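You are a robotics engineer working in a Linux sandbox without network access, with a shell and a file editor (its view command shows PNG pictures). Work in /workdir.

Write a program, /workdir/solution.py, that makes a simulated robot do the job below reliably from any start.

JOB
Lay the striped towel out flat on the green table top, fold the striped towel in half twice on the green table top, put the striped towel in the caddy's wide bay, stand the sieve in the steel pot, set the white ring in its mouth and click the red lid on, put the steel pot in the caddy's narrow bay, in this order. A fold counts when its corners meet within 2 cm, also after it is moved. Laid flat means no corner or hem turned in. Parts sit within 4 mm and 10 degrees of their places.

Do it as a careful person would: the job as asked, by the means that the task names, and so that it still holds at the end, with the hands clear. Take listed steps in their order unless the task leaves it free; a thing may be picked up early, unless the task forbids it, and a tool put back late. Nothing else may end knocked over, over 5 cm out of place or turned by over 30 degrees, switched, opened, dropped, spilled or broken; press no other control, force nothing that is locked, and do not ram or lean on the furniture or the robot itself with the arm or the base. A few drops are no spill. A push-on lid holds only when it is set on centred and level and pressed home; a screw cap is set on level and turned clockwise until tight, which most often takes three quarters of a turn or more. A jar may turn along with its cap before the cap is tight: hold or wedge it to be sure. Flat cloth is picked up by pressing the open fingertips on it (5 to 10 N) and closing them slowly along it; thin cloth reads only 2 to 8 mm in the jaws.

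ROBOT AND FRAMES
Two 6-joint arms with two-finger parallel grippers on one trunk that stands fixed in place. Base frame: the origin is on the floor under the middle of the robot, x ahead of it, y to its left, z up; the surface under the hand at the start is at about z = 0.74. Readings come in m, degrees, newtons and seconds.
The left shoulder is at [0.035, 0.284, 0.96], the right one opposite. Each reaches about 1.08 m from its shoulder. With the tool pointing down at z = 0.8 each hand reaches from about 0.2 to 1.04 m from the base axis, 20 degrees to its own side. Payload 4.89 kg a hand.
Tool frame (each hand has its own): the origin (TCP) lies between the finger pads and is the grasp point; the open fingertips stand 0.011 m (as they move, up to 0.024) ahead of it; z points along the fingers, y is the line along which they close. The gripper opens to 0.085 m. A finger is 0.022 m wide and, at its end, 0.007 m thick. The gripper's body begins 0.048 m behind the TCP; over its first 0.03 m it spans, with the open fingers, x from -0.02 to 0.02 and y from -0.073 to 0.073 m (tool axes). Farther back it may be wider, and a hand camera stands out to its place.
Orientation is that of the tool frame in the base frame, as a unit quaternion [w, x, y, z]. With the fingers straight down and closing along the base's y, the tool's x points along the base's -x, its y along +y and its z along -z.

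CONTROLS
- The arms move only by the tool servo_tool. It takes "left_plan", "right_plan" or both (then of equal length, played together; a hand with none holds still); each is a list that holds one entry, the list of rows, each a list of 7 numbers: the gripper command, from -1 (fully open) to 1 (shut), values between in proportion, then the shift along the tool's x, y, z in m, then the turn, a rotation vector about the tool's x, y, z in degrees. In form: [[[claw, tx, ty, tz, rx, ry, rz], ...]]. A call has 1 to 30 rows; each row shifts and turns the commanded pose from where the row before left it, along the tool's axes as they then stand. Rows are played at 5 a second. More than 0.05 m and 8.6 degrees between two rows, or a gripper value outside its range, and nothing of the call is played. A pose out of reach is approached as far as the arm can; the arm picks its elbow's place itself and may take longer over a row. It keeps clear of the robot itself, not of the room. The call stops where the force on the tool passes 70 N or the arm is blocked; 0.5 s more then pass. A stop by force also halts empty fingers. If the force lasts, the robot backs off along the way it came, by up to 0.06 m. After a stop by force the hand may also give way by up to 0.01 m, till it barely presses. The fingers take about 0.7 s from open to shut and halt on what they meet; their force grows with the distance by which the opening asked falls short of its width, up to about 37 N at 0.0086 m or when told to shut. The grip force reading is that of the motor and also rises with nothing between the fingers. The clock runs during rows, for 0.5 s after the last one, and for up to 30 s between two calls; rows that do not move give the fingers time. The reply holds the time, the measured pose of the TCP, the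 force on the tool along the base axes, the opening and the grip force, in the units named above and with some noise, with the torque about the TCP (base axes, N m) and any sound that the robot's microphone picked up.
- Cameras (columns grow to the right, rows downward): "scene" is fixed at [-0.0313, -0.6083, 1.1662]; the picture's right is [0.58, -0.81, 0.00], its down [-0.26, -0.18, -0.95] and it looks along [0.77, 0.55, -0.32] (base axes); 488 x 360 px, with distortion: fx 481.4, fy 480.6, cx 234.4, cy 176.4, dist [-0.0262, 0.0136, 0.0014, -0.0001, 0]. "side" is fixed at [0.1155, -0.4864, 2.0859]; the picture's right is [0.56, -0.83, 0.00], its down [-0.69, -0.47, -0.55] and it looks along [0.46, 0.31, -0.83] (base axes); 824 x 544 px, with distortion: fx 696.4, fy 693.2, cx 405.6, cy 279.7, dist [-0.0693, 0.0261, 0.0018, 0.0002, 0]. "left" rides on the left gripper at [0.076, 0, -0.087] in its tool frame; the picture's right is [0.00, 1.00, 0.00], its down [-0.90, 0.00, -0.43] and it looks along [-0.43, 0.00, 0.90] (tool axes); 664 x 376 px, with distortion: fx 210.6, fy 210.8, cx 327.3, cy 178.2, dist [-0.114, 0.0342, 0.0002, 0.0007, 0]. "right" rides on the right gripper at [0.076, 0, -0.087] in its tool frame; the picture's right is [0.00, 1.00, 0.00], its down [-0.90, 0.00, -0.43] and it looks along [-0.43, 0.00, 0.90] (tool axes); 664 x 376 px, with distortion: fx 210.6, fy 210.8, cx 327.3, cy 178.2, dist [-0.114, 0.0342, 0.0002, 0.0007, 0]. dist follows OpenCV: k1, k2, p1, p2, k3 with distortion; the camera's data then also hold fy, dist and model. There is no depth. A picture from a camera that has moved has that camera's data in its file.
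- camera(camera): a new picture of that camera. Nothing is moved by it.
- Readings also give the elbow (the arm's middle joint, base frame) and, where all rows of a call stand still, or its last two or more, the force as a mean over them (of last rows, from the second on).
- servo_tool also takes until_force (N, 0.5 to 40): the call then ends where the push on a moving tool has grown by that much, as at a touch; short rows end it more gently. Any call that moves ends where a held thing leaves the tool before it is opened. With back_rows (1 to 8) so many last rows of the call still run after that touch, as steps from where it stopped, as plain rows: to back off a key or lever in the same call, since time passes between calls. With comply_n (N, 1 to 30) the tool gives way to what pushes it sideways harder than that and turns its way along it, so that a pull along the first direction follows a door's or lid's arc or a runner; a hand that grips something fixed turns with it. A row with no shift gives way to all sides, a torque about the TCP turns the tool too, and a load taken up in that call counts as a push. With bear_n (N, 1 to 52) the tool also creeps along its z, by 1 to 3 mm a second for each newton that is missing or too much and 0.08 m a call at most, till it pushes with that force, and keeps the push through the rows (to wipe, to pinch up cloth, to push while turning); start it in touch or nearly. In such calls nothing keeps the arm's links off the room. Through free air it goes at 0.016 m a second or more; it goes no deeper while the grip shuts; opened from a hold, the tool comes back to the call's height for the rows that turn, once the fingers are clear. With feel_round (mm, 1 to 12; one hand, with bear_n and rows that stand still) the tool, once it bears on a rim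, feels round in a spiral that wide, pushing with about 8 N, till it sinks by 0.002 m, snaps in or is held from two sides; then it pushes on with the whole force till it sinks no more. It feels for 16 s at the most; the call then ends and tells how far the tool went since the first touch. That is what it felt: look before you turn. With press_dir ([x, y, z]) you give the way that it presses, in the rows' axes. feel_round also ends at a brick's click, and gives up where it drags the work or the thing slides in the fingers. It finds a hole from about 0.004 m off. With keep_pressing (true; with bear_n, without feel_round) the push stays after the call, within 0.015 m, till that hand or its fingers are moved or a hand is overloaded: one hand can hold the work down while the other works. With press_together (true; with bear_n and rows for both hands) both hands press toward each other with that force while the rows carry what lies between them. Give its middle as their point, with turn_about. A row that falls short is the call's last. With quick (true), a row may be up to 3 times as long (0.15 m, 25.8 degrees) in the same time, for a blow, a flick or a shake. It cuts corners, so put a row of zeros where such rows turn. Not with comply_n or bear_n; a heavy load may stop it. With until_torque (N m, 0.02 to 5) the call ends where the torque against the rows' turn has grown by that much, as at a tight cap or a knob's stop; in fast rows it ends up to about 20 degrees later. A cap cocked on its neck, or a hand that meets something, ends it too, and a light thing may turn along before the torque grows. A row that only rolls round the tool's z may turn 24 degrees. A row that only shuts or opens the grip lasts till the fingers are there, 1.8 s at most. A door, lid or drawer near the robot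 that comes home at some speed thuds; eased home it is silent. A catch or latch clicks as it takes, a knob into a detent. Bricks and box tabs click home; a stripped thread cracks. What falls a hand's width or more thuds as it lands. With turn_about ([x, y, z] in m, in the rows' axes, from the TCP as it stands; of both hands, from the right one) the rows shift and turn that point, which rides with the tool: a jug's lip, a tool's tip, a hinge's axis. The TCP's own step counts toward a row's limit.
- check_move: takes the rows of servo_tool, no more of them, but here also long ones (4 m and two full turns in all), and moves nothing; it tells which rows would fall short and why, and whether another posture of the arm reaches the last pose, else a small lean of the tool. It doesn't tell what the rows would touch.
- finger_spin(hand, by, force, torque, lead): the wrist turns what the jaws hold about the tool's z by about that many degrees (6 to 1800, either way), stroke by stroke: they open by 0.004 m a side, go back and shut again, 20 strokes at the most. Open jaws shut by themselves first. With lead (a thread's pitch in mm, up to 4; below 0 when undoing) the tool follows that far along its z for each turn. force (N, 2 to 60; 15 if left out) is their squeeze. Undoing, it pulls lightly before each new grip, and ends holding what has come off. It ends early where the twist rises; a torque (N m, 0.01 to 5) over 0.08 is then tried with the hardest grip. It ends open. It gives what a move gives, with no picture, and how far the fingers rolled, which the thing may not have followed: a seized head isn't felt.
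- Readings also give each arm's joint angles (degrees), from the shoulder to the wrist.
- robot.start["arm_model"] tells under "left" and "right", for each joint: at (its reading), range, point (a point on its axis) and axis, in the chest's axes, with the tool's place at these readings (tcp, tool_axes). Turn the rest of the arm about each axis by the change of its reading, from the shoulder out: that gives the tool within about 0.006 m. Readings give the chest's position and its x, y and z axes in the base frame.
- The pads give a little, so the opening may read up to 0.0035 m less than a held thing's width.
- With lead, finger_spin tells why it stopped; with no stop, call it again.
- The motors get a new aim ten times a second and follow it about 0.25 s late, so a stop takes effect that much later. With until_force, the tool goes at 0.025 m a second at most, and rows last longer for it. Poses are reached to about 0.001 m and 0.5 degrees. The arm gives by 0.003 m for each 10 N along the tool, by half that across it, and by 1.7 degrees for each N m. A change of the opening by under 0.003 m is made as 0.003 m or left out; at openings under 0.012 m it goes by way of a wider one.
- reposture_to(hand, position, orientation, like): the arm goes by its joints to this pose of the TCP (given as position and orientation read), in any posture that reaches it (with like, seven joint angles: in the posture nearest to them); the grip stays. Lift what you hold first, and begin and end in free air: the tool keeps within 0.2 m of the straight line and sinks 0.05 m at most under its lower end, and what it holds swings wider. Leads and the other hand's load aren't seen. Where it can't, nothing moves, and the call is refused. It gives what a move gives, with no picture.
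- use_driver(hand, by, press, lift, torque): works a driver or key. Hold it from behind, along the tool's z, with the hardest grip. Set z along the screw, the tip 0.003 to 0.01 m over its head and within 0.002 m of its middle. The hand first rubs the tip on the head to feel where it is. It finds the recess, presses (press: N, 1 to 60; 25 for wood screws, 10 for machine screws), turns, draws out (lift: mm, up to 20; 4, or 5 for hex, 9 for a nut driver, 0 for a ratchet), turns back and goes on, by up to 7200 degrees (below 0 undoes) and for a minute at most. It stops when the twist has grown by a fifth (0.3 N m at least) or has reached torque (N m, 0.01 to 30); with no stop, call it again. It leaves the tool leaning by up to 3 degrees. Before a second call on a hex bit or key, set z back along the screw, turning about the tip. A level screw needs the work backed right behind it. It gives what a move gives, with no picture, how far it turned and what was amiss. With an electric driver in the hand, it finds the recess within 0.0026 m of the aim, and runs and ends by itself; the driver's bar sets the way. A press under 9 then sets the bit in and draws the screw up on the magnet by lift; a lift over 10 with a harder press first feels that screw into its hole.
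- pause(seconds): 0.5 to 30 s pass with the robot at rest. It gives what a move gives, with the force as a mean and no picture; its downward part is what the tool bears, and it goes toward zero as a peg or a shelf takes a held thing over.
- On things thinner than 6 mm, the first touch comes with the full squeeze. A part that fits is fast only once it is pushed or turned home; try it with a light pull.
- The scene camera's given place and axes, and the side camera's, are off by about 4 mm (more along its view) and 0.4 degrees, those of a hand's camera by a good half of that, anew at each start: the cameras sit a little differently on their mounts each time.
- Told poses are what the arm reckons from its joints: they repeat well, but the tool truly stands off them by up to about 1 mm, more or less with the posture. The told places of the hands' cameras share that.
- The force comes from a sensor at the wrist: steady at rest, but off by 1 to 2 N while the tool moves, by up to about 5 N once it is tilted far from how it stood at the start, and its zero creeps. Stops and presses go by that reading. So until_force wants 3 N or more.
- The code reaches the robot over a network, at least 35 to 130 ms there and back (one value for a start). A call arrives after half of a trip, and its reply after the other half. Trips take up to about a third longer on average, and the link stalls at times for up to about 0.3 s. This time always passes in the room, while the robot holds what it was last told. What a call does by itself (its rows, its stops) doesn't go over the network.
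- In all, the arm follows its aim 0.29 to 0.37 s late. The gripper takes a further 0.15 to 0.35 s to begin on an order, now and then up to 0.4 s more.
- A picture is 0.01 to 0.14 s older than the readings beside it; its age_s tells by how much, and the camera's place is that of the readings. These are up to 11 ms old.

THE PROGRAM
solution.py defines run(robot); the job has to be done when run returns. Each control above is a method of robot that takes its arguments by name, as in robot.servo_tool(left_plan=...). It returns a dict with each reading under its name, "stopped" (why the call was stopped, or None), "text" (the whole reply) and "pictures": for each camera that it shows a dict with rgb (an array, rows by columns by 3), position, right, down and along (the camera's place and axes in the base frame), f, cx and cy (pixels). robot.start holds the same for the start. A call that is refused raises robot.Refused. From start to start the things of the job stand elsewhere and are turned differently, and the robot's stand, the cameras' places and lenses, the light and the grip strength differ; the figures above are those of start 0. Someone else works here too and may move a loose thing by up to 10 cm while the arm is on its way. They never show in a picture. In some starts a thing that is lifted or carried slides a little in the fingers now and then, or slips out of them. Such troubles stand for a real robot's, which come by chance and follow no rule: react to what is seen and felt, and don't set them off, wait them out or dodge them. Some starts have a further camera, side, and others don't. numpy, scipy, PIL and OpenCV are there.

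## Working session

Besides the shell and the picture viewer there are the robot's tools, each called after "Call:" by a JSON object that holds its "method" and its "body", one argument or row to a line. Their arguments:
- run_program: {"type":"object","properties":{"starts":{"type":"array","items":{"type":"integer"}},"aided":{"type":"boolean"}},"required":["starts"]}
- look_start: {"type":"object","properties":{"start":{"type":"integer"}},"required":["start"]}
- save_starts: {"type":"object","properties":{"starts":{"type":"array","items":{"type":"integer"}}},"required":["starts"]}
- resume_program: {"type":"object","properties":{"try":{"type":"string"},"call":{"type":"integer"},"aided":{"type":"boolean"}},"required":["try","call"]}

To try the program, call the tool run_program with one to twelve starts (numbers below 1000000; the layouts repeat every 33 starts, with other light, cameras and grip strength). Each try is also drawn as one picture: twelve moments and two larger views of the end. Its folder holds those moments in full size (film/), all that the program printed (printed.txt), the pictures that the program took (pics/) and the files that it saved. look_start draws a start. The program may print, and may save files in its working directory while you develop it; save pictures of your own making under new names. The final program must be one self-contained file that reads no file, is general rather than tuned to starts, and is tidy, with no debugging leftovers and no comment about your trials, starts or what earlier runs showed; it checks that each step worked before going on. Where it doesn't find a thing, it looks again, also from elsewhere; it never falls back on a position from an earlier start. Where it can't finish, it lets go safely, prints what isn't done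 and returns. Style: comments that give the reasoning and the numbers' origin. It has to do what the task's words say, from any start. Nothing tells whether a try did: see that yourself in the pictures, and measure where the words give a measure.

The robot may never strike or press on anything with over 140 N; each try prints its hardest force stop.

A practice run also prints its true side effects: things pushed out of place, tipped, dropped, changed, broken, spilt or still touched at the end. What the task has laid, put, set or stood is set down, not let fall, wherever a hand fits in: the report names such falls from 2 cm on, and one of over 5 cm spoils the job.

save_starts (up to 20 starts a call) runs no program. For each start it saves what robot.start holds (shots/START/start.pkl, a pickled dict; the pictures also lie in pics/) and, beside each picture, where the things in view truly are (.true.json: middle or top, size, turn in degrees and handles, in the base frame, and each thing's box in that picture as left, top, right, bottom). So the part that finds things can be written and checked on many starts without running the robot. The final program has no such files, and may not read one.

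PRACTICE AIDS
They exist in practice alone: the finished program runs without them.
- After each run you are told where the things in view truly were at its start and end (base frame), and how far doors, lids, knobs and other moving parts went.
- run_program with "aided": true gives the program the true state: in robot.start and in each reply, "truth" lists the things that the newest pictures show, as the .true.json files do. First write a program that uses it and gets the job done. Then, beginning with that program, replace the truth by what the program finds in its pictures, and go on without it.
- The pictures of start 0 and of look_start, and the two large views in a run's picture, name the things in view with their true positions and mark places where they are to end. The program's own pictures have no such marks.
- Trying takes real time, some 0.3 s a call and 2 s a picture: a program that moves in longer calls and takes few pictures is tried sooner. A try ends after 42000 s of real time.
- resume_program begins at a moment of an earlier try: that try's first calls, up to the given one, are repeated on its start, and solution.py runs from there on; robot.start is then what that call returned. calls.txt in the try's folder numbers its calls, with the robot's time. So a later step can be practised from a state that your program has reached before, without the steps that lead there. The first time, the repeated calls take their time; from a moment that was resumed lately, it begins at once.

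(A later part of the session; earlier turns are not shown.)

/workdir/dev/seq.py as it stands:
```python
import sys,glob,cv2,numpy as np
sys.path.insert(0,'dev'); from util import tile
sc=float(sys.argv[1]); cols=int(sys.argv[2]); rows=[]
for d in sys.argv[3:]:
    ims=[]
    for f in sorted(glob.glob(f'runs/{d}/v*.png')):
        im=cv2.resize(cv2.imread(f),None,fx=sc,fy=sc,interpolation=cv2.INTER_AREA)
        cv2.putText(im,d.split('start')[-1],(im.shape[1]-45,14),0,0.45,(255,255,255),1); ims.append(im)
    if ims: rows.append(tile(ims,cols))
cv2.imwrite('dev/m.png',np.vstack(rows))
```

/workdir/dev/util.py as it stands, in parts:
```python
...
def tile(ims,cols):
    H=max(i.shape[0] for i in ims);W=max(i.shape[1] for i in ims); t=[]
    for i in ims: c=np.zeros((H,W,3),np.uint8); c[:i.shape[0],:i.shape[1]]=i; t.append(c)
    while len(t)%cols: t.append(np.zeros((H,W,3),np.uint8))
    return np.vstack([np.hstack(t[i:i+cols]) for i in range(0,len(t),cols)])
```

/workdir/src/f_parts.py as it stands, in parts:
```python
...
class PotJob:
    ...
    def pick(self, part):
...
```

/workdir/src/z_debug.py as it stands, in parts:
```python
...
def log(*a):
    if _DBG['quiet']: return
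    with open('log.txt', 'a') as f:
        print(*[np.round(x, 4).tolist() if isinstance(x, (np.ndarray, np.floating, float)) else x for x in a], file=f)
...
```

View /workdir/dev/m.png

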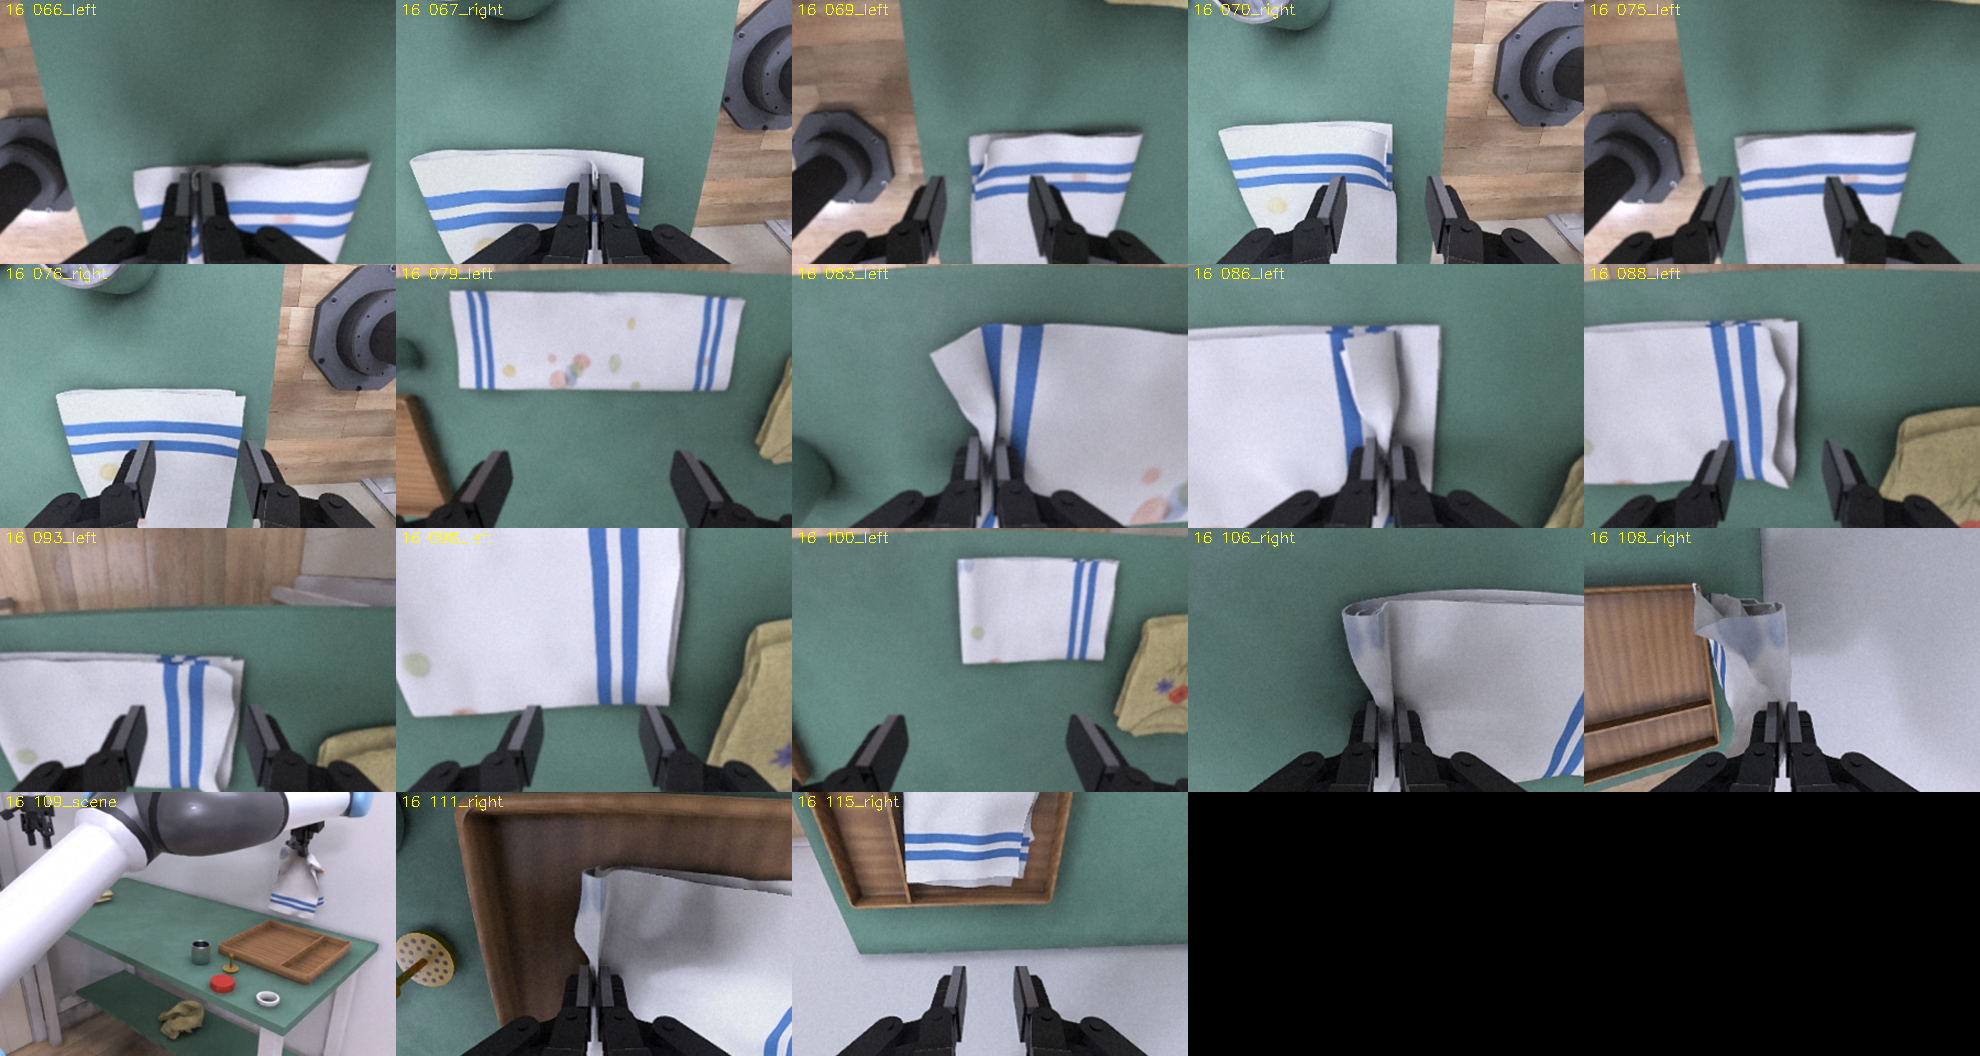

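```bash
cd /workdir && python3 dev/seq.py 0.36 10 019_start{0,1,2,3,5,8,10,18,22,26,31}; python3 -c "
from PIL import Image; print(Image.open('dev/m.png').size)"
```

```text
(1940, 2567)
```

View /workdir/dev/m.png

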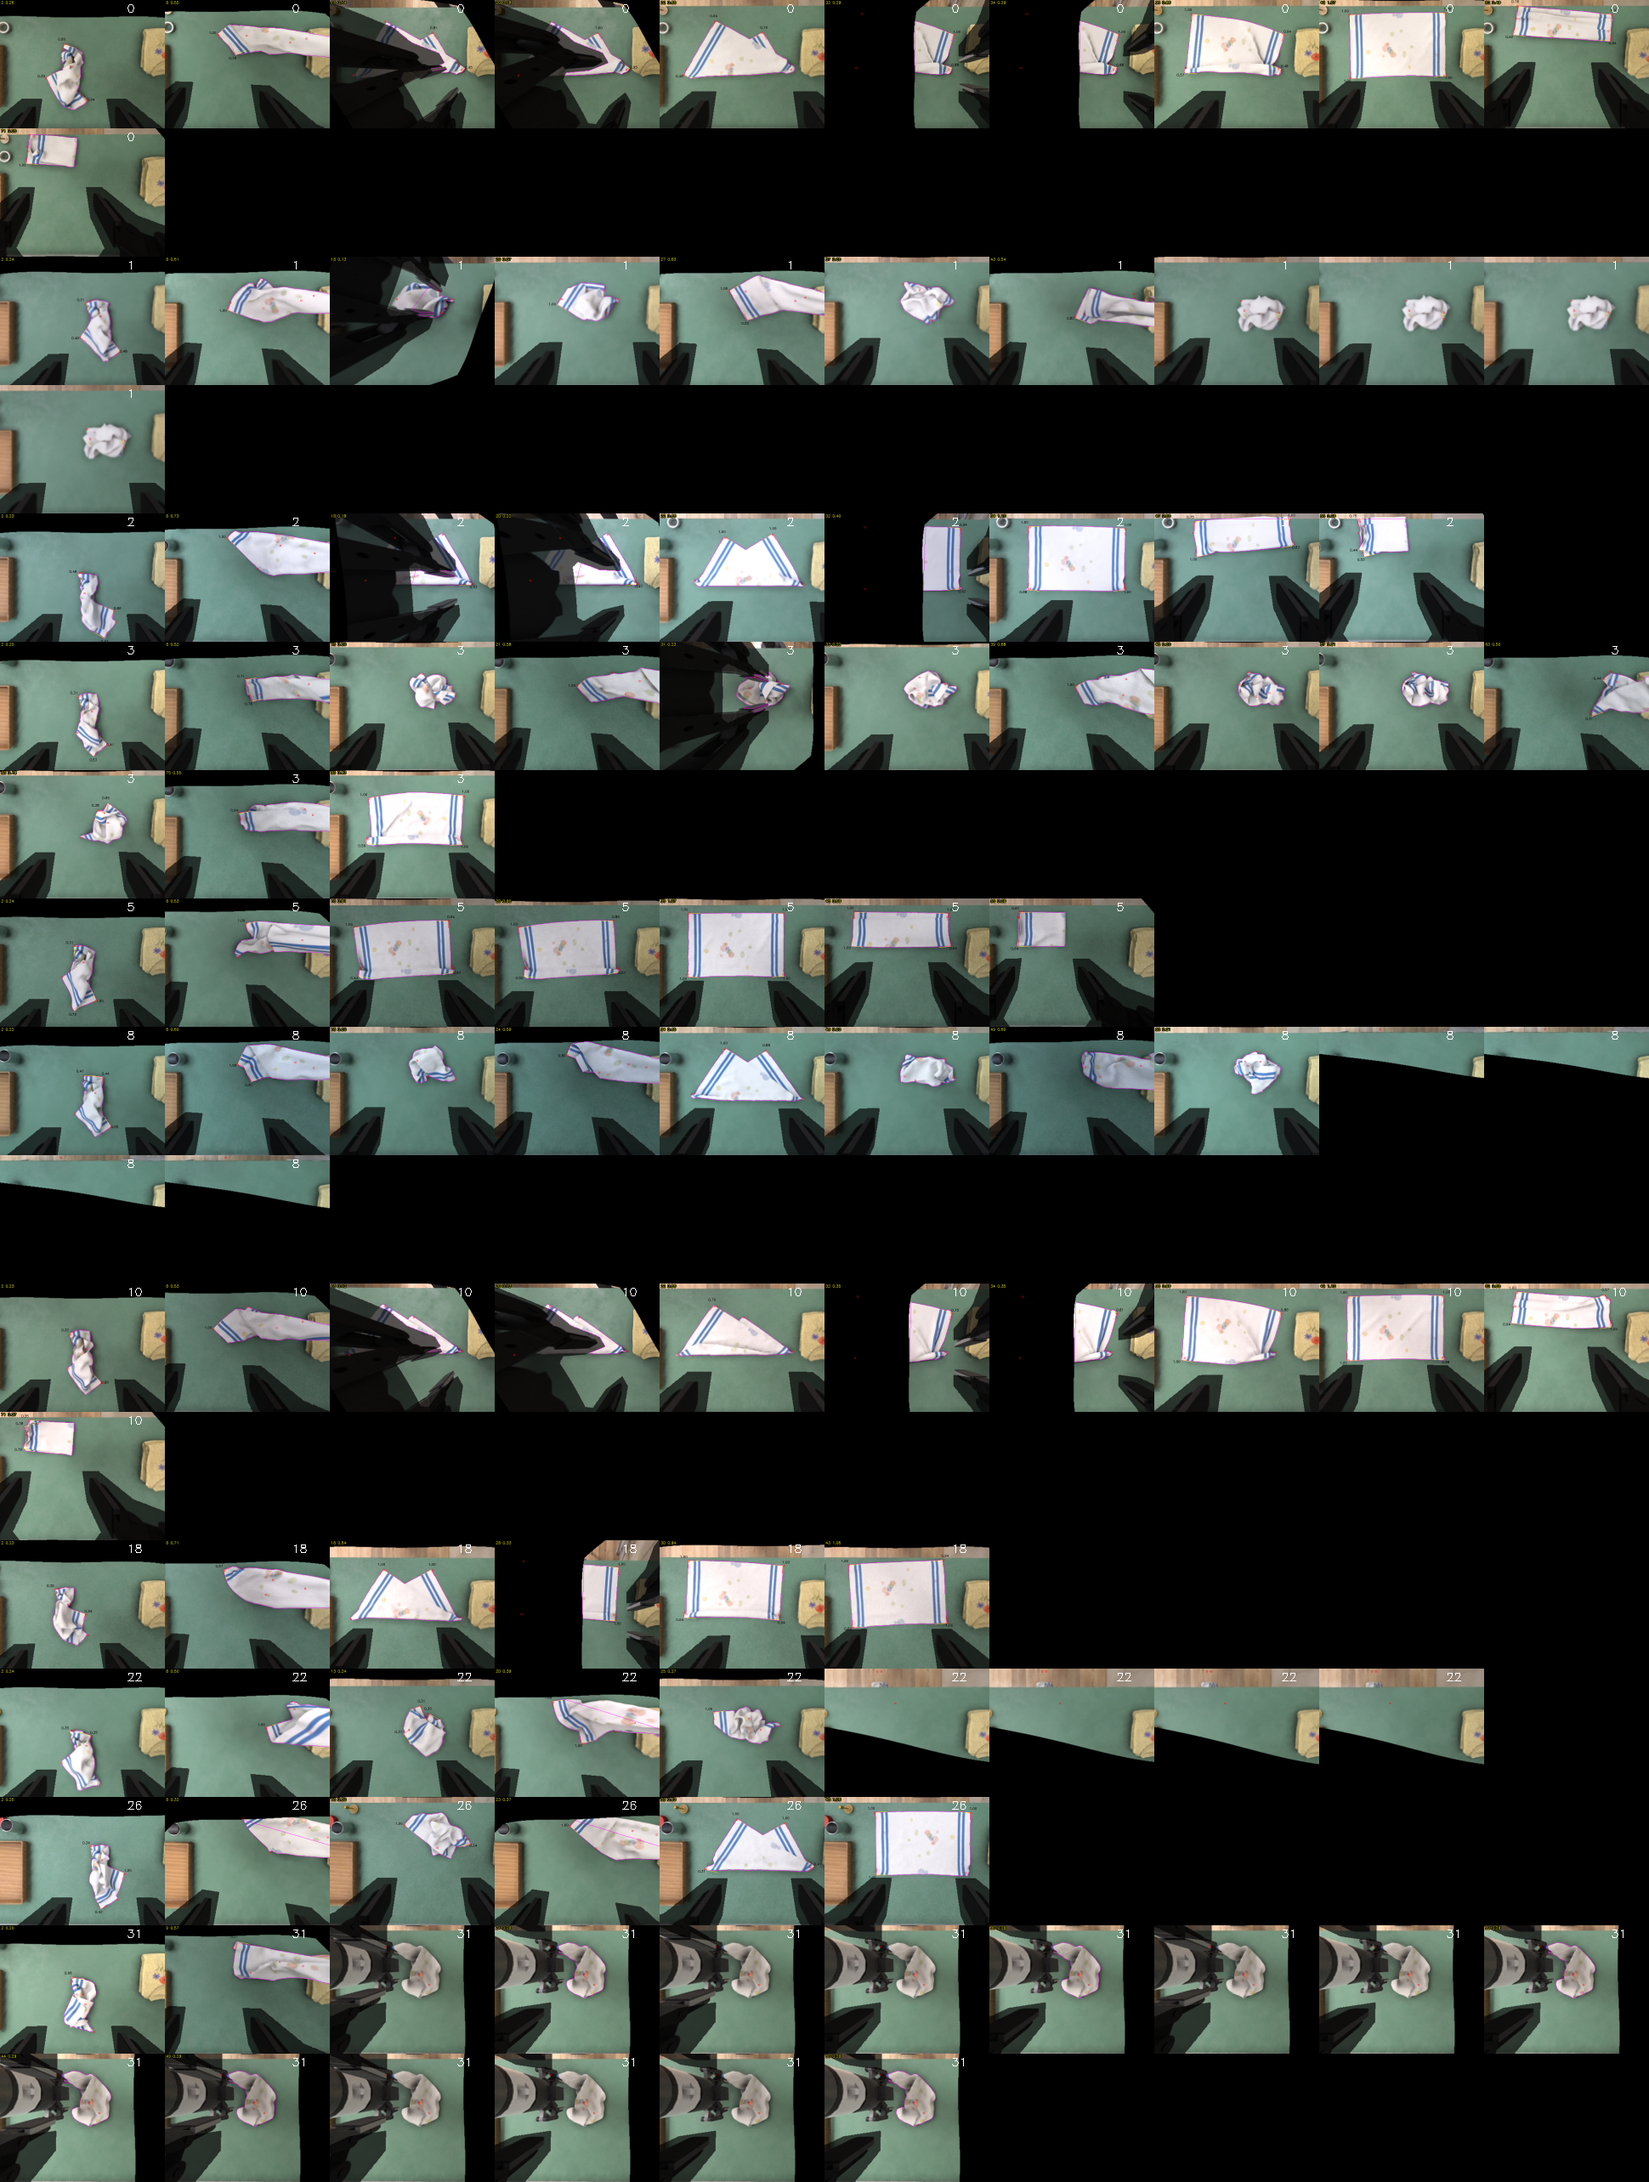

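```bash
cd /workdir && for s in 0 2 5 10; do echo "=== $s"; head -1 runs/019_start$s/log.txt; sed -n '/^FLAT/,$p' runs/019_start$s/log.txt | grep -v "cam \|^\[.*quick" | sed 's/ e=\[[^]]*\]//g; s/ open.*d01,23,03,12,02,13//; s/ F=\[[^]]*\]//g' | grep "TRUE\|FOLD\|bear_n\|!!\|STOW\|fold\|stow" | uniq | cut -c1-170; done
```

```text
=== 0
{'rounds': 6, 'wipe': (6, 2), 'bite2': 0.036, 'rel2': (0, 0.0), 'grip3': (0.04, 0.008, 6, 0.018)}
fold1 [[0.6403999924659729, -0.008799999952316284], [0.6320000290870667, 0.4099999964237213], [0.9078999757766724, 0.4099999964237213], [0.916100025177002, -0.00300000002
[52] t=105.6 +2.6 10 rows {'bear_n': 7} | l [0.8748, 0.3916, 0.7658] w=0.0019 | r [0.8843, 0.006, 0.7676] w=0.0027
   TRUE [[0.673, -0.007, 0.743], [0.637, 0.001, 0.741], [0.642, 0.41, 0.741], [0.665, 0.397, 0.765]] [37, 36, 405, 409, 418, 398]
   TRUE [[0.656, -0.003, 0.744], [0.604, 0.005, 0.741], [0.641, 0.414, 0.741], [0.712, 0.403, 0.749]] [53, 72, 410, 411, 417, 412]
[59] t=117.9 +2.8 11 rows {'bear_n': 5} | l [0.6537, 0.3923, 0.7648] w=0.0505 | r [0.6596, 0.0096, 0.7652] w=0.0502
   TRUE [[0.659, 0.0, 0.749], [0.607, 0.005, 0.741], [0.643, 0.415, 0.741], [0.714, 0.401, 0.748]] [53, 73, 405, 412, 415, 410]
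FOLD1
fold2 [[0.6053000092506409, 0.007799999788403511], [0.640999972820282, 0.41620001196861267], [0.7595999836921692, 0.41029998660087585], [0.7321000099182129, -0.0132999997
[65] t=128.4 +2.7 10 rows {'bear_n': 7} | l [0.6979, 0.3792, 0.767] w=0.0042
   TRUE [[0.661, -0.001, 0.747], [0.609, 0.007, 0.741], [0.631, 0.044, 0.773], [0.675, 0.031, 0.766]] [53, 46, 40, 54, 60, 75]
   TRUE [[0.659, -0.021, 0.745], [0.607, -0.014, 0.741], [0.614, 0.006, 0.761], [0.679, -0.018, 0.745]] [53, 71, 20, 29, 55, 72]
FOLD2 [[0.602400004863739, -0.010099999606609344], [0.6212999820709229, 0.19830000400543213], [0.7455000281333923, 0.18150000274181366], [0.7314000129699707, -0.026799999
   TRUE [[0.659, -0.021, 0.745], [0.607, -0.014, 0.741], [0.614, 0.006, 0.761], [0.679, -0.018, 0.745]] [53, 71, 20, 29, 55, 72]
stow [[0.602400004863739, -0.010099999606609344], [0.6212999820709229, 0.19830000400543213], [0.7455000281333923, 0.18150000274181366], [0.7314000129699707, -0.0267999991
[78] t=147.6 +2.6 10 rows {'bear_n': 10} | r [0.6712, 0.0191, 0.7699] w=0.008
   TRUE [[0.662, 0.019, 0.746], [0.631, 0.004, 0.756], [0.628, 0.039, 0.775], [0.686, 0.017, 0.767]] [36, 63, 32, 40, 49, 58]
   TRUE [[0.662, 0.048, 0.798], [0.614, 0.001, 0.742], [0.628, 0.069, 0.822], [0.685, 0.049, 0.82]] [87, 60, 32, 106, 47, 116]
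   TRUE [[1.031, -0.203, 1.001], [1.003, -0.182, 0.839], [1.016, -0.172, 1.029], [1.021, -0.233, 1.015]] [166, 63, 35, 191, 44, 184]
   TRUE [[0.846, -0.204, 0.769], [0.929, -0.3, 0.746], [0.864, -0.174, 0.798], [0.845, -0.232, 0.791]] [129, 61, 36, 151, 45, 117]
   TRUE [[0.806, -0.202, 0.748], [0.929, -0.3, 0.746], [0.825, -0.153, 0.757], [0.811, -0.235, 0.755]] [157, 83, 34, 180, 53, 135]
[89] t=165.7 +1.5 19 rows {'bear_n': 5} | r [0.8422, -0.1848, 0.8065] w=0.0 right hand out of reach, approached as far as the arm can: row 1 (row 1: joint 6 at its end (1
   TRUE [[0.806, -0.202, 0.748], [0.929, -0.3, 0.746], [0.825, -0.153, 0.757], [0.811, -0.235, 0.755]] [157, 83, 34, 180, 53, 135]
STOWED
=== 2
{'rounds': 6, 'wipe': (6, 2), 'bite2': 0.036, 'rel2': (28, 0.008), 'grip3': (0.058, -0.011, 0, 0.0)}
fold1 [[0.6308000087738037, 0.029999999329447746], [0.6402000188827515, 0.4519999921321869], [0.9186999797821045, 0.44530001282691956], [0.9133999943733215, 0.02999999932
[37] t=77.5 +2.7 10 rows {'bear_n': 7} | l [0.8851, 0.4279, 0.7656] w=0.0027 | r [0.8802, 0.0393, 0.7671] w=0.0032
   TRUE [[0.665, 0.047, 0.765], [0.665, 0.029, 0.741], [0.646, 0.441, 0.741], [0.673, 0.446, 0.762]] [30, 35, 399, 412, 395, 418]
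   TRUE [[0.666, 0.047, 0.765], [0.665, 0.029, 0.741], [0.646, 0.441, 0.741], [0.673, 0.446, 0.762]] [30, 35, 399, 412, 395, 418]
   TRUE [[0.664, 0.043, 0.765], [0.662, 0.03, 0.741], [0.601, 0.44, 0.741], [0.639, 0.447, 0.762]] [27, 44, 405, 415, 403, 418]
[44] t=89.1 +2.9 11 rows {'bear_n': 5} | l [0.6609, 0.434, 0.764] w=0.05 | r [0.6528, 0.0455, 0.7645] w=0.0505
   TRUE [[0.617, 0.037, 0.741], [0.664, 0.03, 0.741], [0.602, 0.439, 0.741], [0.594, 0.443, 0.725]] [48, 18, 407, 414, 402, 419]
FOLD1
fold2 [[0.6022999882698059, 0.02850000001490116], [0.6017000079154968, 0.4440000057220459], [0.722599983215332, 0.46230000257492065], [0.762499988079071, 0.04329999908804
[50] t=99.0 +2.7 10 rows {'bear_n': 7} | l [0.6643, 0.4189, 0.7656] w=0.0027
   TRUE [[0.617, 0.037, 0.741], [0.665, 0.032, 0.741], [0.634, 0.083, 0.766], [0.618, 0.098, 0.772]] [48, 23, 68, 65, 55, 87]
   TRUE [[0.616, 0.037, 0.741], [0.665, 0.032, 0.741], [0.634, 0.053, 0.759], [0.608, 0.034, 0.76]] [49, 32, 21, 42, 30, 60]
FOLD2 [[0.6039999723434448, 0.026499999687075615], [0.6039999723434448, 0.23729999363422394], [0.7408999800682068, 0.24889999628067017], [0.7603999972343445, 0.0474000014
   TRUE [[0.616, 0.037, 0.741], [0.665, 0.032, 0.741], [0.634, 0.053, 0.759], [0.608, 0.034, 0.76]] [49, 32, 21, 42, 30, 60]
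stow [[0.6039999723434448, 0.026499999687075615], [0.6039999723434448, 0.23729999363422394], [0.7408999800682068, 0.24889999628067017], [0.7603999972343445, 0.04740000143
[63] t=121.8 +2.7 10 rows {'bear_n': 10} | r [0.6806, 0.0952, 0.7678] w=0.0053
   TRUE [[0.637, 0.059, 0.748], [0.659, 0.056, 0.744], [0.621, 0.1, 0.777], [0.639, 0.07, 0.782]] [23, 35, 36, 67, 53, 45]
   TRUE [[0.65, 0.075, 0.741], [0.657, 0.053, 0.743], [0.616, 0.136, 0.83], [0.628, 0.112, 0.828]] [23, 27, 97, 127, 113, 107]
   TRUE [[1.011, -0.138, 0.905], [1.004, -0.22, 0.856], [1.014, -0.105, 1.019], [0.981, -0.131, 0.992]] [96, 50, 92, 200, 119, 164]
   TRUE [[0.846, -0.127, 0.746], [0.921, -0.245, 0.746], [0.878, -0.107, 0.792], [0.834, -0.113, 0.768]] [140, 50, 29, 152, 59, 160]
   TRUE [[0.839, -0.122, 0.746], [0.921, -0.245, 0.746], [0.826, -0.106, 0.772], [0.819, -0.096, 0.747]] [148, 28, 33, 170, 33, 181]
[74] t=144.2 +2.9 11 rows {'bear_n': 5} | r [0.8301, -0.1166, 0.7715] w=0.0465
   TRUE [[0.841, -0.118, 0.746], [0.921, -0.245, 0.746], [0.824, -0.103, 0.751], [0.824, -0.084, 0.759]] [150, 21, 40, 172, 23, 188]
STOWED
=== 5
{'rounds': 6, 'wipe': (3, 3), 'bite2': 0.036, 'rel2': (0, 0.02), 'grip3': (0.058, -0.011, 0, 0.0)}
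fold1 [[0.6446999907493591, -0.01600000075995922], [0.6412000060081482, 0.4000000059604645], [0.9179999828338623, 0.4000000059604645], [0.9179999828338623, -0.01600000075
[36] t=77.6 +2.7 10 rows {'bear_n': 7} | l [0.8848, 0.3825, 0.7655] w=0.0039 | r [0.8846, -0.0065, 0.7682] w=0.0036
   TRUE [[0.678, -0.009, 0.761], [0.634, -0.012, 0.743], [0.639, 0.401, 0.741], [0.673, 0.395, 0.76]] [48, 39, 404, 413, 412, 409]
   TRUE [[0.661, -0.014, 0.742], [0.633, -0.011, 0.743], [0.64, 0.402, 0.741], [0.658, 0.396, 0.744]] [28, 19, 410, 413, 417, 408]
[43] t=89.2 +2.9 11 rows {'bear_n': 5} | l [0.6632, 0.3813, 0.7647] w=0.0507 | r [0.6662, 0.0029, 0.7654] w=0.0507
   TRUE [[0.662, -0.014, 0.742], [0.635, -0.01, 0.744], [0.642, 0.401, 0.741], [0.66, 0.395, 0.744]] [27, 19, 409, 411, 415, 406]
FOLD1
fold2 [[0.637499988079071, -0.010900000110268593], [0.6428999900817871, 0.39579999446868896], [0.7893000245094299, 0.40459999442100525], [0.792900025844574, -0.0241999998
[49] t=99.5 +3.3 10 rows {'bear_n': 7} | l [0.7163, 0.3649, 0.7659] w=0.0064
   TRUE [[0.662, -0.014, 0.743], [0.635, -0.01, 0.744], [0.649, 0.055, 0.765], [0.669, 0.047, 0.77]] [27, 22, 67, 70, 74, 71]
   TRUE [[0.663, -0.015, 0.743], [0.635, -0.01, 0.744], [0.641, -0.008, 0.755], [0.661, -0.013, 0.751]] [28, 21, 8, 13, 26, 27]
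FOLD2 [[0.6373999714851379, -0.01600000075995922], [0.6403999924659729, 0.1923000067472458], [0.7879999876022339, 0.18930000066757202], [0.7879999876022339, -0.0160000007
   TRUE [[0.663, -0.015, 0.743], [0.635, -0.01, 0.744], [0.641, -0.008, 0.755], [0.661, -0.013, 0.751]] [28, 21, 8, 13, 26, 27]
stow [[0.6373999714851379, -0.01600000075995922], [0.6403999924659729, 0.1923000067472458], [0.7879999876022339, 0.18930000066757202], [0.7879999876022339, -0.01600000075
[62] t=122.8 +3.3 10 rows {'bear_n': 10} | r [0.7141, 0.0398, 0.7688] w=0.0109
   TRUE [[0.668, 0.026, 0.75], [0.649, 0.028, 0.759], [0.661, 0.049, 0.805], [0.672, 0.016, 0.756]] [21, 60, 12, 52, 60, 26]
   TRUE [[0.667, 0.0, 0.743], [0.638, 0.006, 0.747], [0.651, 0.1, 0.829], [0.668, 0.003, 0.744]] [30, 130, 3, 125, 133, 30]
   TRUE [[0.877, -0.004, 0.748], [0.864, 0.0, 0.762], [1.061, -0.184, 0.991], [0.988, -0.263, 0.81]] [20, 211, 289, 354, 354, 295]
   TRUE [[0.879, -0.001, 0.741], [0.886, 0.023, 0.761], [0.877, -0.151, 0.793], [0.996, -0.225, 0.747]] [32, 147, 253, 177, 159, 272]
   TRUE [[0.879, -0.001, 0.741], [0.886, 0.024, 0.761], [0.841, -0.143, 0.77], [0.997, -0.227, 0.747]] [33, 179, 255, 173, 150, 275]
[73] t=146.1 +2.9 11 rows {'bear_n': 5} | r [0.8339, -0.1689, 0.7702] w=0.0468
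   TRUE [[0.879, -0.001, 0.741], [0.886, 0.024, 0.761], [0.84, -0.138, 0.756], [0.998, -0.228, 0.748]] [33, 182, 256, 168, 143, 276]
STOWED
=== 10
{'rounds': 6, 'wipe': (6, 2), 'bite2': 0.036, 'rel2': (0, 0.0), 'grip3': (0.058, -0.011, 0, 0.0)}
fold1 [[0.6335999965667725, -0.019999999552965164], [0.6265000104904175, 0.4000000059604645], [0.9090999960899353, 0.4000000059604645], [0.9126999974250793, -0.0199999995
[52] t=104.2 +3.4 10 rows {'bear_n': 7} | l [0.8761, 0.3807, 0.7661] w=0.0016 | r [0.8795, -0.0069, 0.7673] w=0.0021
   TRUE [[0.668, -0.004, 0.755], [0.624, 0.002, 0.741], [0.646, 0.402, 0.741], [0.661, 0.393, 0.765]] [47, 30, 397, 401, 407, 393]
   TRUE [[0.674, -0.004, 0.762], [0.622, 0.002, 0.741], [0.648, 0.406, 0.741], [0.631, 0.381, 0.741]] [56, 30, 388, 405, 411, 379]
[59] t=115.7 +3.0 11 rows {'bear_n': 5} | l [0.6484, 0.3834, 0.7644] w=0.0504 | r [0.6547, -0.002, 0.7646] w=0.0507
   TRUE [[0.679, -0.005, 0.753], [0.619, 0.004, 0.741], [0.649, 0.406, 0.741], [0.632, 0.383, 0.741]] [62, 29, 391, 403, 412, 379]
FOLD1
fold2 [[0.6158000230789185, -0.0024999999441206455], [0.6438999772071838, 0.4059999883174896], [0.779699981212616, 0.4059999883174896], [0.7577999830245972, -0.0233999993
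[65] t=124.8 +2.7 10 rows {'bear_n': 7} | l [0.71, 0.3717, 0.7661] w=0.0073
   TRUE [[0.678, -0.005, 0.755], [0.618, 0.004, 0.741], [0.651, 0.04, 0.773], [0.629, 0.045, 0.766]] [62, 24, 71, 58, 55, 49]
   TRUE [[0.679, -0.024, 0.751], [0.618, -0.013, 0.741], [0.65, -0.014, 0.781], [0.631, 0.025, 0.771]] [63, 45, 71, 51, 43, 50]
FOLD2 [[0.6151000261306763, -0.021700000390410423], [0.6274999976158142, 0.1835000067949295], [0.7675999999046326, 0.1738000065088272], [0.7487000226974487, -0.0364999994
   TRUE [[0.679, -0.024, 0.751], [0.618, -0.013, 0.741], [0.65, -0.014, 0.781], [0.631, 0.025, 0.771]] [63, 45, 71, 51, 43, 50]
stow [[0.6151000261306763, -0.021700000390410423], [0.6274999976158142, 0.1835000067949295], [0.7675999999046326, 0.1738000065088272], [0.7487000226974487, -0.03649999946
[80] t=146.9 +2.7 10 rows {'bear_n': 10} | r [0.6869, 0.0282, 0.7691] w=0.0073
   TRUE [[0.685, 0.024, 0.742], [0.632, 0.022, 0.755], [0.637, 0.036, 0.786], [0.638, 0.057, 0.767]] [55, 28, 63, 34, 66, 37]
   TRUE [[0.686, 0.056, 0.794], [0.631, 0.058, 0.8], [0.64, 0.079, 0.833], [0.649, 0.096, 0.81]] [55, 30, 57, 40, 65, 43]
   TRUE [[1.025, -0.208, 0.976], [1.028, -0.154, 0.983], [1.024, -0.163, 1.026], [1.053, -0.176, 1.009]] [55, 36, 54, 44, 67, 42]
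   TRUE [[0.859, -0.21, 0.753], [0.845, -0.158, 0.75], [0.871, -0.158, 0.795], [0.889, -0.164, 0.774]] [54, 28, 59, 52, 68, 50]
   TRUE [[0.829, -0.208, 0.748], [0.858, -0.15, 0.746], [0.834, -0.156, 0.784], [0.871, -0.166, 0.781]] [65, 38, 68, 45, 63, 41]
[91] t=170.8 +2.9 11 rows {'bear_n': 5} | r [0.8298, -0.1678, 0.7725] w=0.0463
   TRUE [[0.827, -0.206, 0.746], [0.866, -0.151, 0.746], [0.83, -0.155, 0.765], [0.866, -0.166, 0.768]] [67, 38, 60, 41, 55, 27]
STOWED
```

```bash
cd /workdir && cat dev/crop.py; ls runs/019_start0/pics | tail -22 | tr '\n' ' '
```

```text
import cv2,numpy as np,sys,glob,os
sys.path.insert(0,'dev'); from util import tile
# crop.py cols scale first last runs...
cols,sc,a,b=int(sys.argv[1]),float(sys.argv[2]),int(sys.argv[3]),int(sys.argv[4]); ims=[]
for r in sys.argv[5:]:
  for f in sorted(glob.glob(f'runs/{r}/pics/*.png')):
    if not a<=int(os.path.basename(f).split('_')[0])<=b: continue
    im=cv2.imread(f); im=im[40:280,150:510] if im.shape[1]==664 else cv2.resize(im,(360,240),interpolation=cv2.INTER_AREA)
    im=cv2.resize(im,None,fx=sc,fy=sc,interpolation=cv2.INTER_CUBIC); cv2.putText(im,r.split('start')[-1]+' '+os.path.basename(f)[:-4],(4,14),0,0.5,(0,255,255),1); ims.append(im)
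cv2.imwrite('dev/m.png',tile(ims,cols))
079_left.json 079_left.png 085_left.json 085_left.png 088_left.json 088_left.png 090_left.json 090_left.png 093_right.json 093_right.png 099_right.json 099_right.png 101_right.json 101_right.png 104_scene.json 104_scene.png 106_right.json 106_right.png 108_right.json 108_right.png 114_right.json 114_right.png 
```

```bash
cd /workdir && cat > dev/pick.py <<'EOF'
import cv2,numpy as np,sys,glob,os,re
sys.path.insert(0,'dev'); from util import tile
# pick.py cols scale PATTERN_FROM PATTERN_TO runs... : pictures taken between two log marks
cols,sc,a,b=int(sys.argv[1]),float(sys.argv[2]),sys.argv[3],sys.argv[4]; ims=[]
cams=os.environ.get('CAMS','left,right,scene').split(',')
for r in sys.argv[5:]:
    pics=sorted(glob.glob(f'runs/{r}/pics/*.png'),key=lambda f:int(os.path.basename(f).split('_')[0])); pics=[p for p in pics if not os.path.basename(p).startswith('000')]
    on=False;k=0; mine=[]
    for l in open(f'runs/{r}/log.txt'):
        if re.match(a,l): on=True
        elif re.match(b,l): on=False
        m=re.match(r'\[\d+\] cam (\w+)',l)
        if m:
            if on and m[1] in cams and k<len(pics): mine.append(pics[k])
            k+=1
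    for f in mine:
        im=cv2.imread(f); im=im[40:280,150:510] if im.shape[1]==664 else cv2.resize(im,(360,240),interpolation=cv2.INTER_AREA)
        im=cv2.resize(im,None,fx=sc,fy=sc,interpolation=cv2.INTER_CUBIC); cv2.putText(im,r.split('start')[-1]+' '+os.path.basename(f)[:-4],(4,14),0,0.5,(0,255,255),1); ims.append(im)
cv2.imwrite('dev/m.png',tile(ims,cols))
EOF
CAMS=left,right python3 dev/pick.py 4 1.3 '^fold1' '^FOLD2' 019_start{0,2,5,10}; ls runs/019_start5/pics/*.png | wc -l; grep -c "\] cam " runs/019_start5/log.txt
```

```text
26
22
```

View /workdir/dev/m.png

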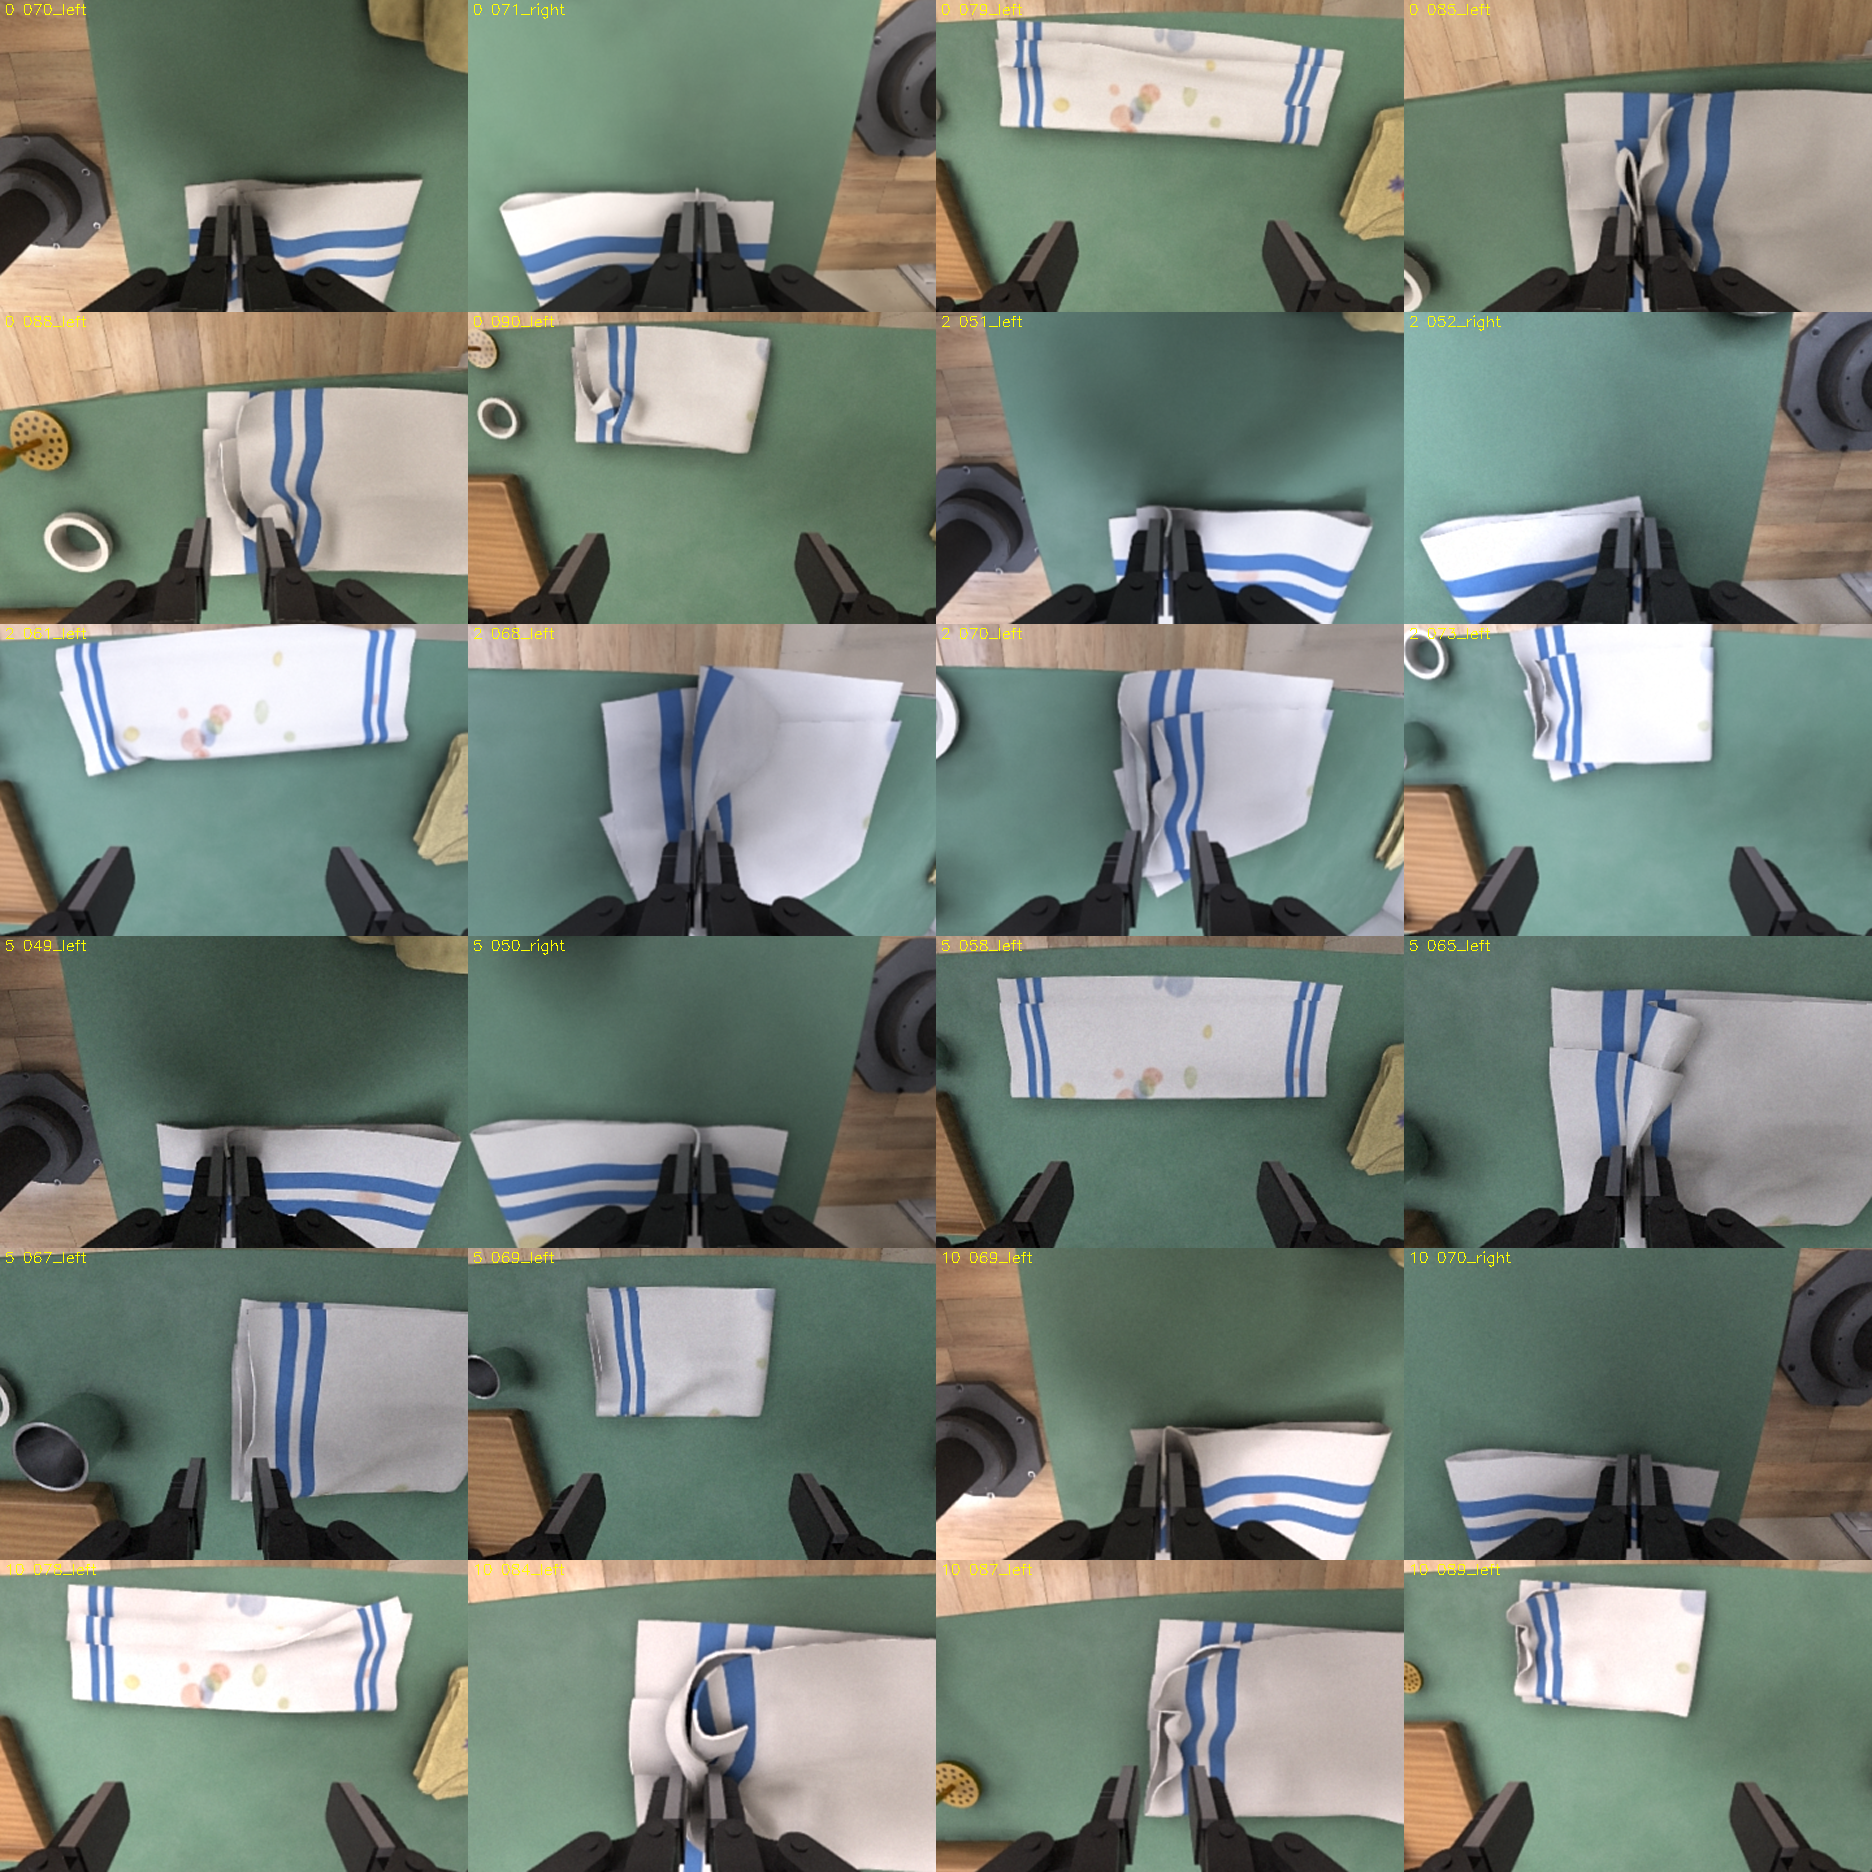

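```bash
cd /workdir && grep -B12 -A12 "^FLAT" runs/019_start2/log.txt | grep -v " cam " | sed 's/ open.*d01,23,03,12,02,13//' | cut -c1-260; python3 - <<'EOF'
import cv2,numpy as np
ims=[]
for f,box in (('runs/019_start2/pics/068_left.png',(230,40,510,280)),('runs/019_start10/pics/084_left.png',(230,40,510,280))):
    im=cv2.imread(f)[box[1]:box[3],box[0]:box[2]]
    g=cv2.GaussianBlur(im[...,2].astype(np.float32),(0,0),1.0)
    l=cv2.Laplacian(cv2.GaussianBlur(g,(0,0),1.5),cv2.CV_32F)
    ims.append(np.hstack([cv2.resize(im,None,fx=2.5,fy=2.5,interpolation=cv2.INTER_CUBIC),cv2.cvtColor(cv2.resize(np.clip(128+l*200,0,255).astype(np.uint8),None,fx=2.5,fy=2.5,interpolation=cv2.INTER_CUBIC),cv2.COLOR_GRAY2BGR)]))
cv2.imwrite('dev/m.png',np.vstack(ims))
EOF
```

```text
span 0.379 1.9
[28] t=62.5 +5.0 21 rows  | l [0.8761, 0.4276, 0.7728] e=[0.5, 1.1, 4.1] F=[-1.9, -1.1, 6.4] w=0.0035 | r [0.8761, 0.0403, 0.7718] e=[0.5, -0.7, 1.0] F=[-1.0, 0.4, -0.2] w=0.0025
   TRUE [[0.876, 0.032, 0.745], [0.635, 0.035, 0.744], [0.645, 0.451, 0.741], [0.879, 0.449, 0.751]] [241, 234, 417, 416, 478, 481]
[30] t=65.3 +2.8 10 rows  | l [0.8991, 0.4281, 0.8203] e=[0.5, 1.6, -0.4] F=[-0.3, 0.0, -0.8] w=0.046 | r [0.8989, 0.0295, 0.822] e=[0.3, -0.5, 0.8] F=[-1.0, -0.5, -0.6] w=0.046
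[31] t=67.0 +1.7 6 rows {'quick': True} | l [0.8997, 0.4276, 0.8696] e=[125.1, 190.6, -180.4] F=[0.1, 0.0, -0.1] w=0.046 | r [0.8974, 0.029, 0.8457] e=[277.4, 279.0, -174.3] F=[-0.9, -0.3, -0.5] w=0.046 right hand out of reach, approached as far as the arm can
   TRUE [[0.907, 0.036, 0.759], [0.64, 0.035, 0.744], [0.648, 0.451, 0.741], [0.905, 0.448, 0.759]] [267, 258, 412, 416, 490, 491]
[33] t=70.4 +3.4 6 rows {'quick': True} | l [0.7751, 0.3745, 1.0891] e=[-0.9, 1.5, -0.9] F=[-1.1, -0.2, 1.3] w=0.0848 | r [0.622, -0.2501, 1.0196] e=[2.0, -0.1, -0.4] F=[-0.1, -0.1, -0.4] w=0.0848
   TRUE [[0.907, 0.036, 0.759], [0.64, 0.035, 0.744], [0.648, 0.451, 0.741], [0.905, 0.448, 0.759]] [267, 258, 412, 416, 490, 491]
flat? [0.2786, 0.2825, 0.4153, 0.4221] [0.0037, 0.0043, 0.0028, 0.0006] 0.0046 [1.0, 1.0, 1.0, 0.6794] 0.0026
FLAT
fold1 [[0.6308000087738037, 0.029999999329447746], [0.6402000188827515, 0.4519999921321869], [0.9186999797821045, 0.44530001282691956], [0.9133999943733215, 0.029999999329447746]] [(np.float64(-91.00840671178548), 0), (np.float64(88.99159328821453), 28)]
[35] t=73.5 +3.1 5 rows {'quick': True} | l [0.9034, 0.4277, 0.8389] e=[-0.0, 0.2, 1.3] F=[-0.2, 0.0, 0.2] w=0.038 | r [0.8982, 0.0139, 0.8346] e=[0.1, -0.3, 0.4] F=[-1.2, -1.1, -0.3] w=0.0385
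[36] t=74.8 +1.3 3 rows  | l [0.9032, 0.4278, 0.7687] e=[-0.2, 0.3, 1.1] F=[-0.1, 0.1, 0.8] w=0.038 | r [0.8982, 0.0367, 0.7705] e=[-0.3, -1.0, 0.4] F=[-1.5, -1.0, -0.1] w=0.0385
[37] t=77.5 +2.7 10 rows {'bear_n': 7} | l [0.8851, 0.4279, 0.7656] e=[0.7, 0.0, 2.0] F=[1.8, -0.3, 6.6] w=0.0027 | r [0.8802, 0.0393, 0.7671] e=[0.7, 1.3, 1.0] F=[-0.2, -1.8, 7.1] w=0.0032
[38] t=80.9 +3.4 13 rows  | l [0.6728, 0.4337, 0.7679] e=[-1.1, 0.3, -1.8] F=[0.7, -1.4, 1.8] w=0.0015 | r [0.6656, 0.0463, 0.7706] e=[0.4, -1.1, 0.9] F=[1.7, 0.9, 8.1] w=0.0032
   TRUE [[0.665, 0.047, 0.765], [0.665, 0.029, 0.741], [0.646, 0.441, 0.741], [0.673, 0.446, 0.762]] [30, 35, 399, 412, 395, 418]
   TRUE [[0.666, 0.047, 0.765], [0.665, 0.029, 0.741], [0.646, 0.441, 0.741], [0.673, 0.446, 0.762]] [30, 35, 399, 412, 395, 418]
[41] t=83.8 +2.9 10 rows  | l [0.6489, 0.4345, 0.8188] e=[-2.0, 0.6, -2.9] F=[0.1, -0.2, 0.6] w=0.0465 | r [0.6415, 0.0458, 0.8179] e=[-0.7, -2.0, -3.8] F=[-0.1, 0.0, -0.1] w=0.0455
   TRUE [[0.664, 0.043, 0.765], [0.662, 0.03, 0.741], [0.601, 0.44, 0.741], [0.639, 0.447, 0.762]] [27, 44, 405, 415, 403, 418]
```

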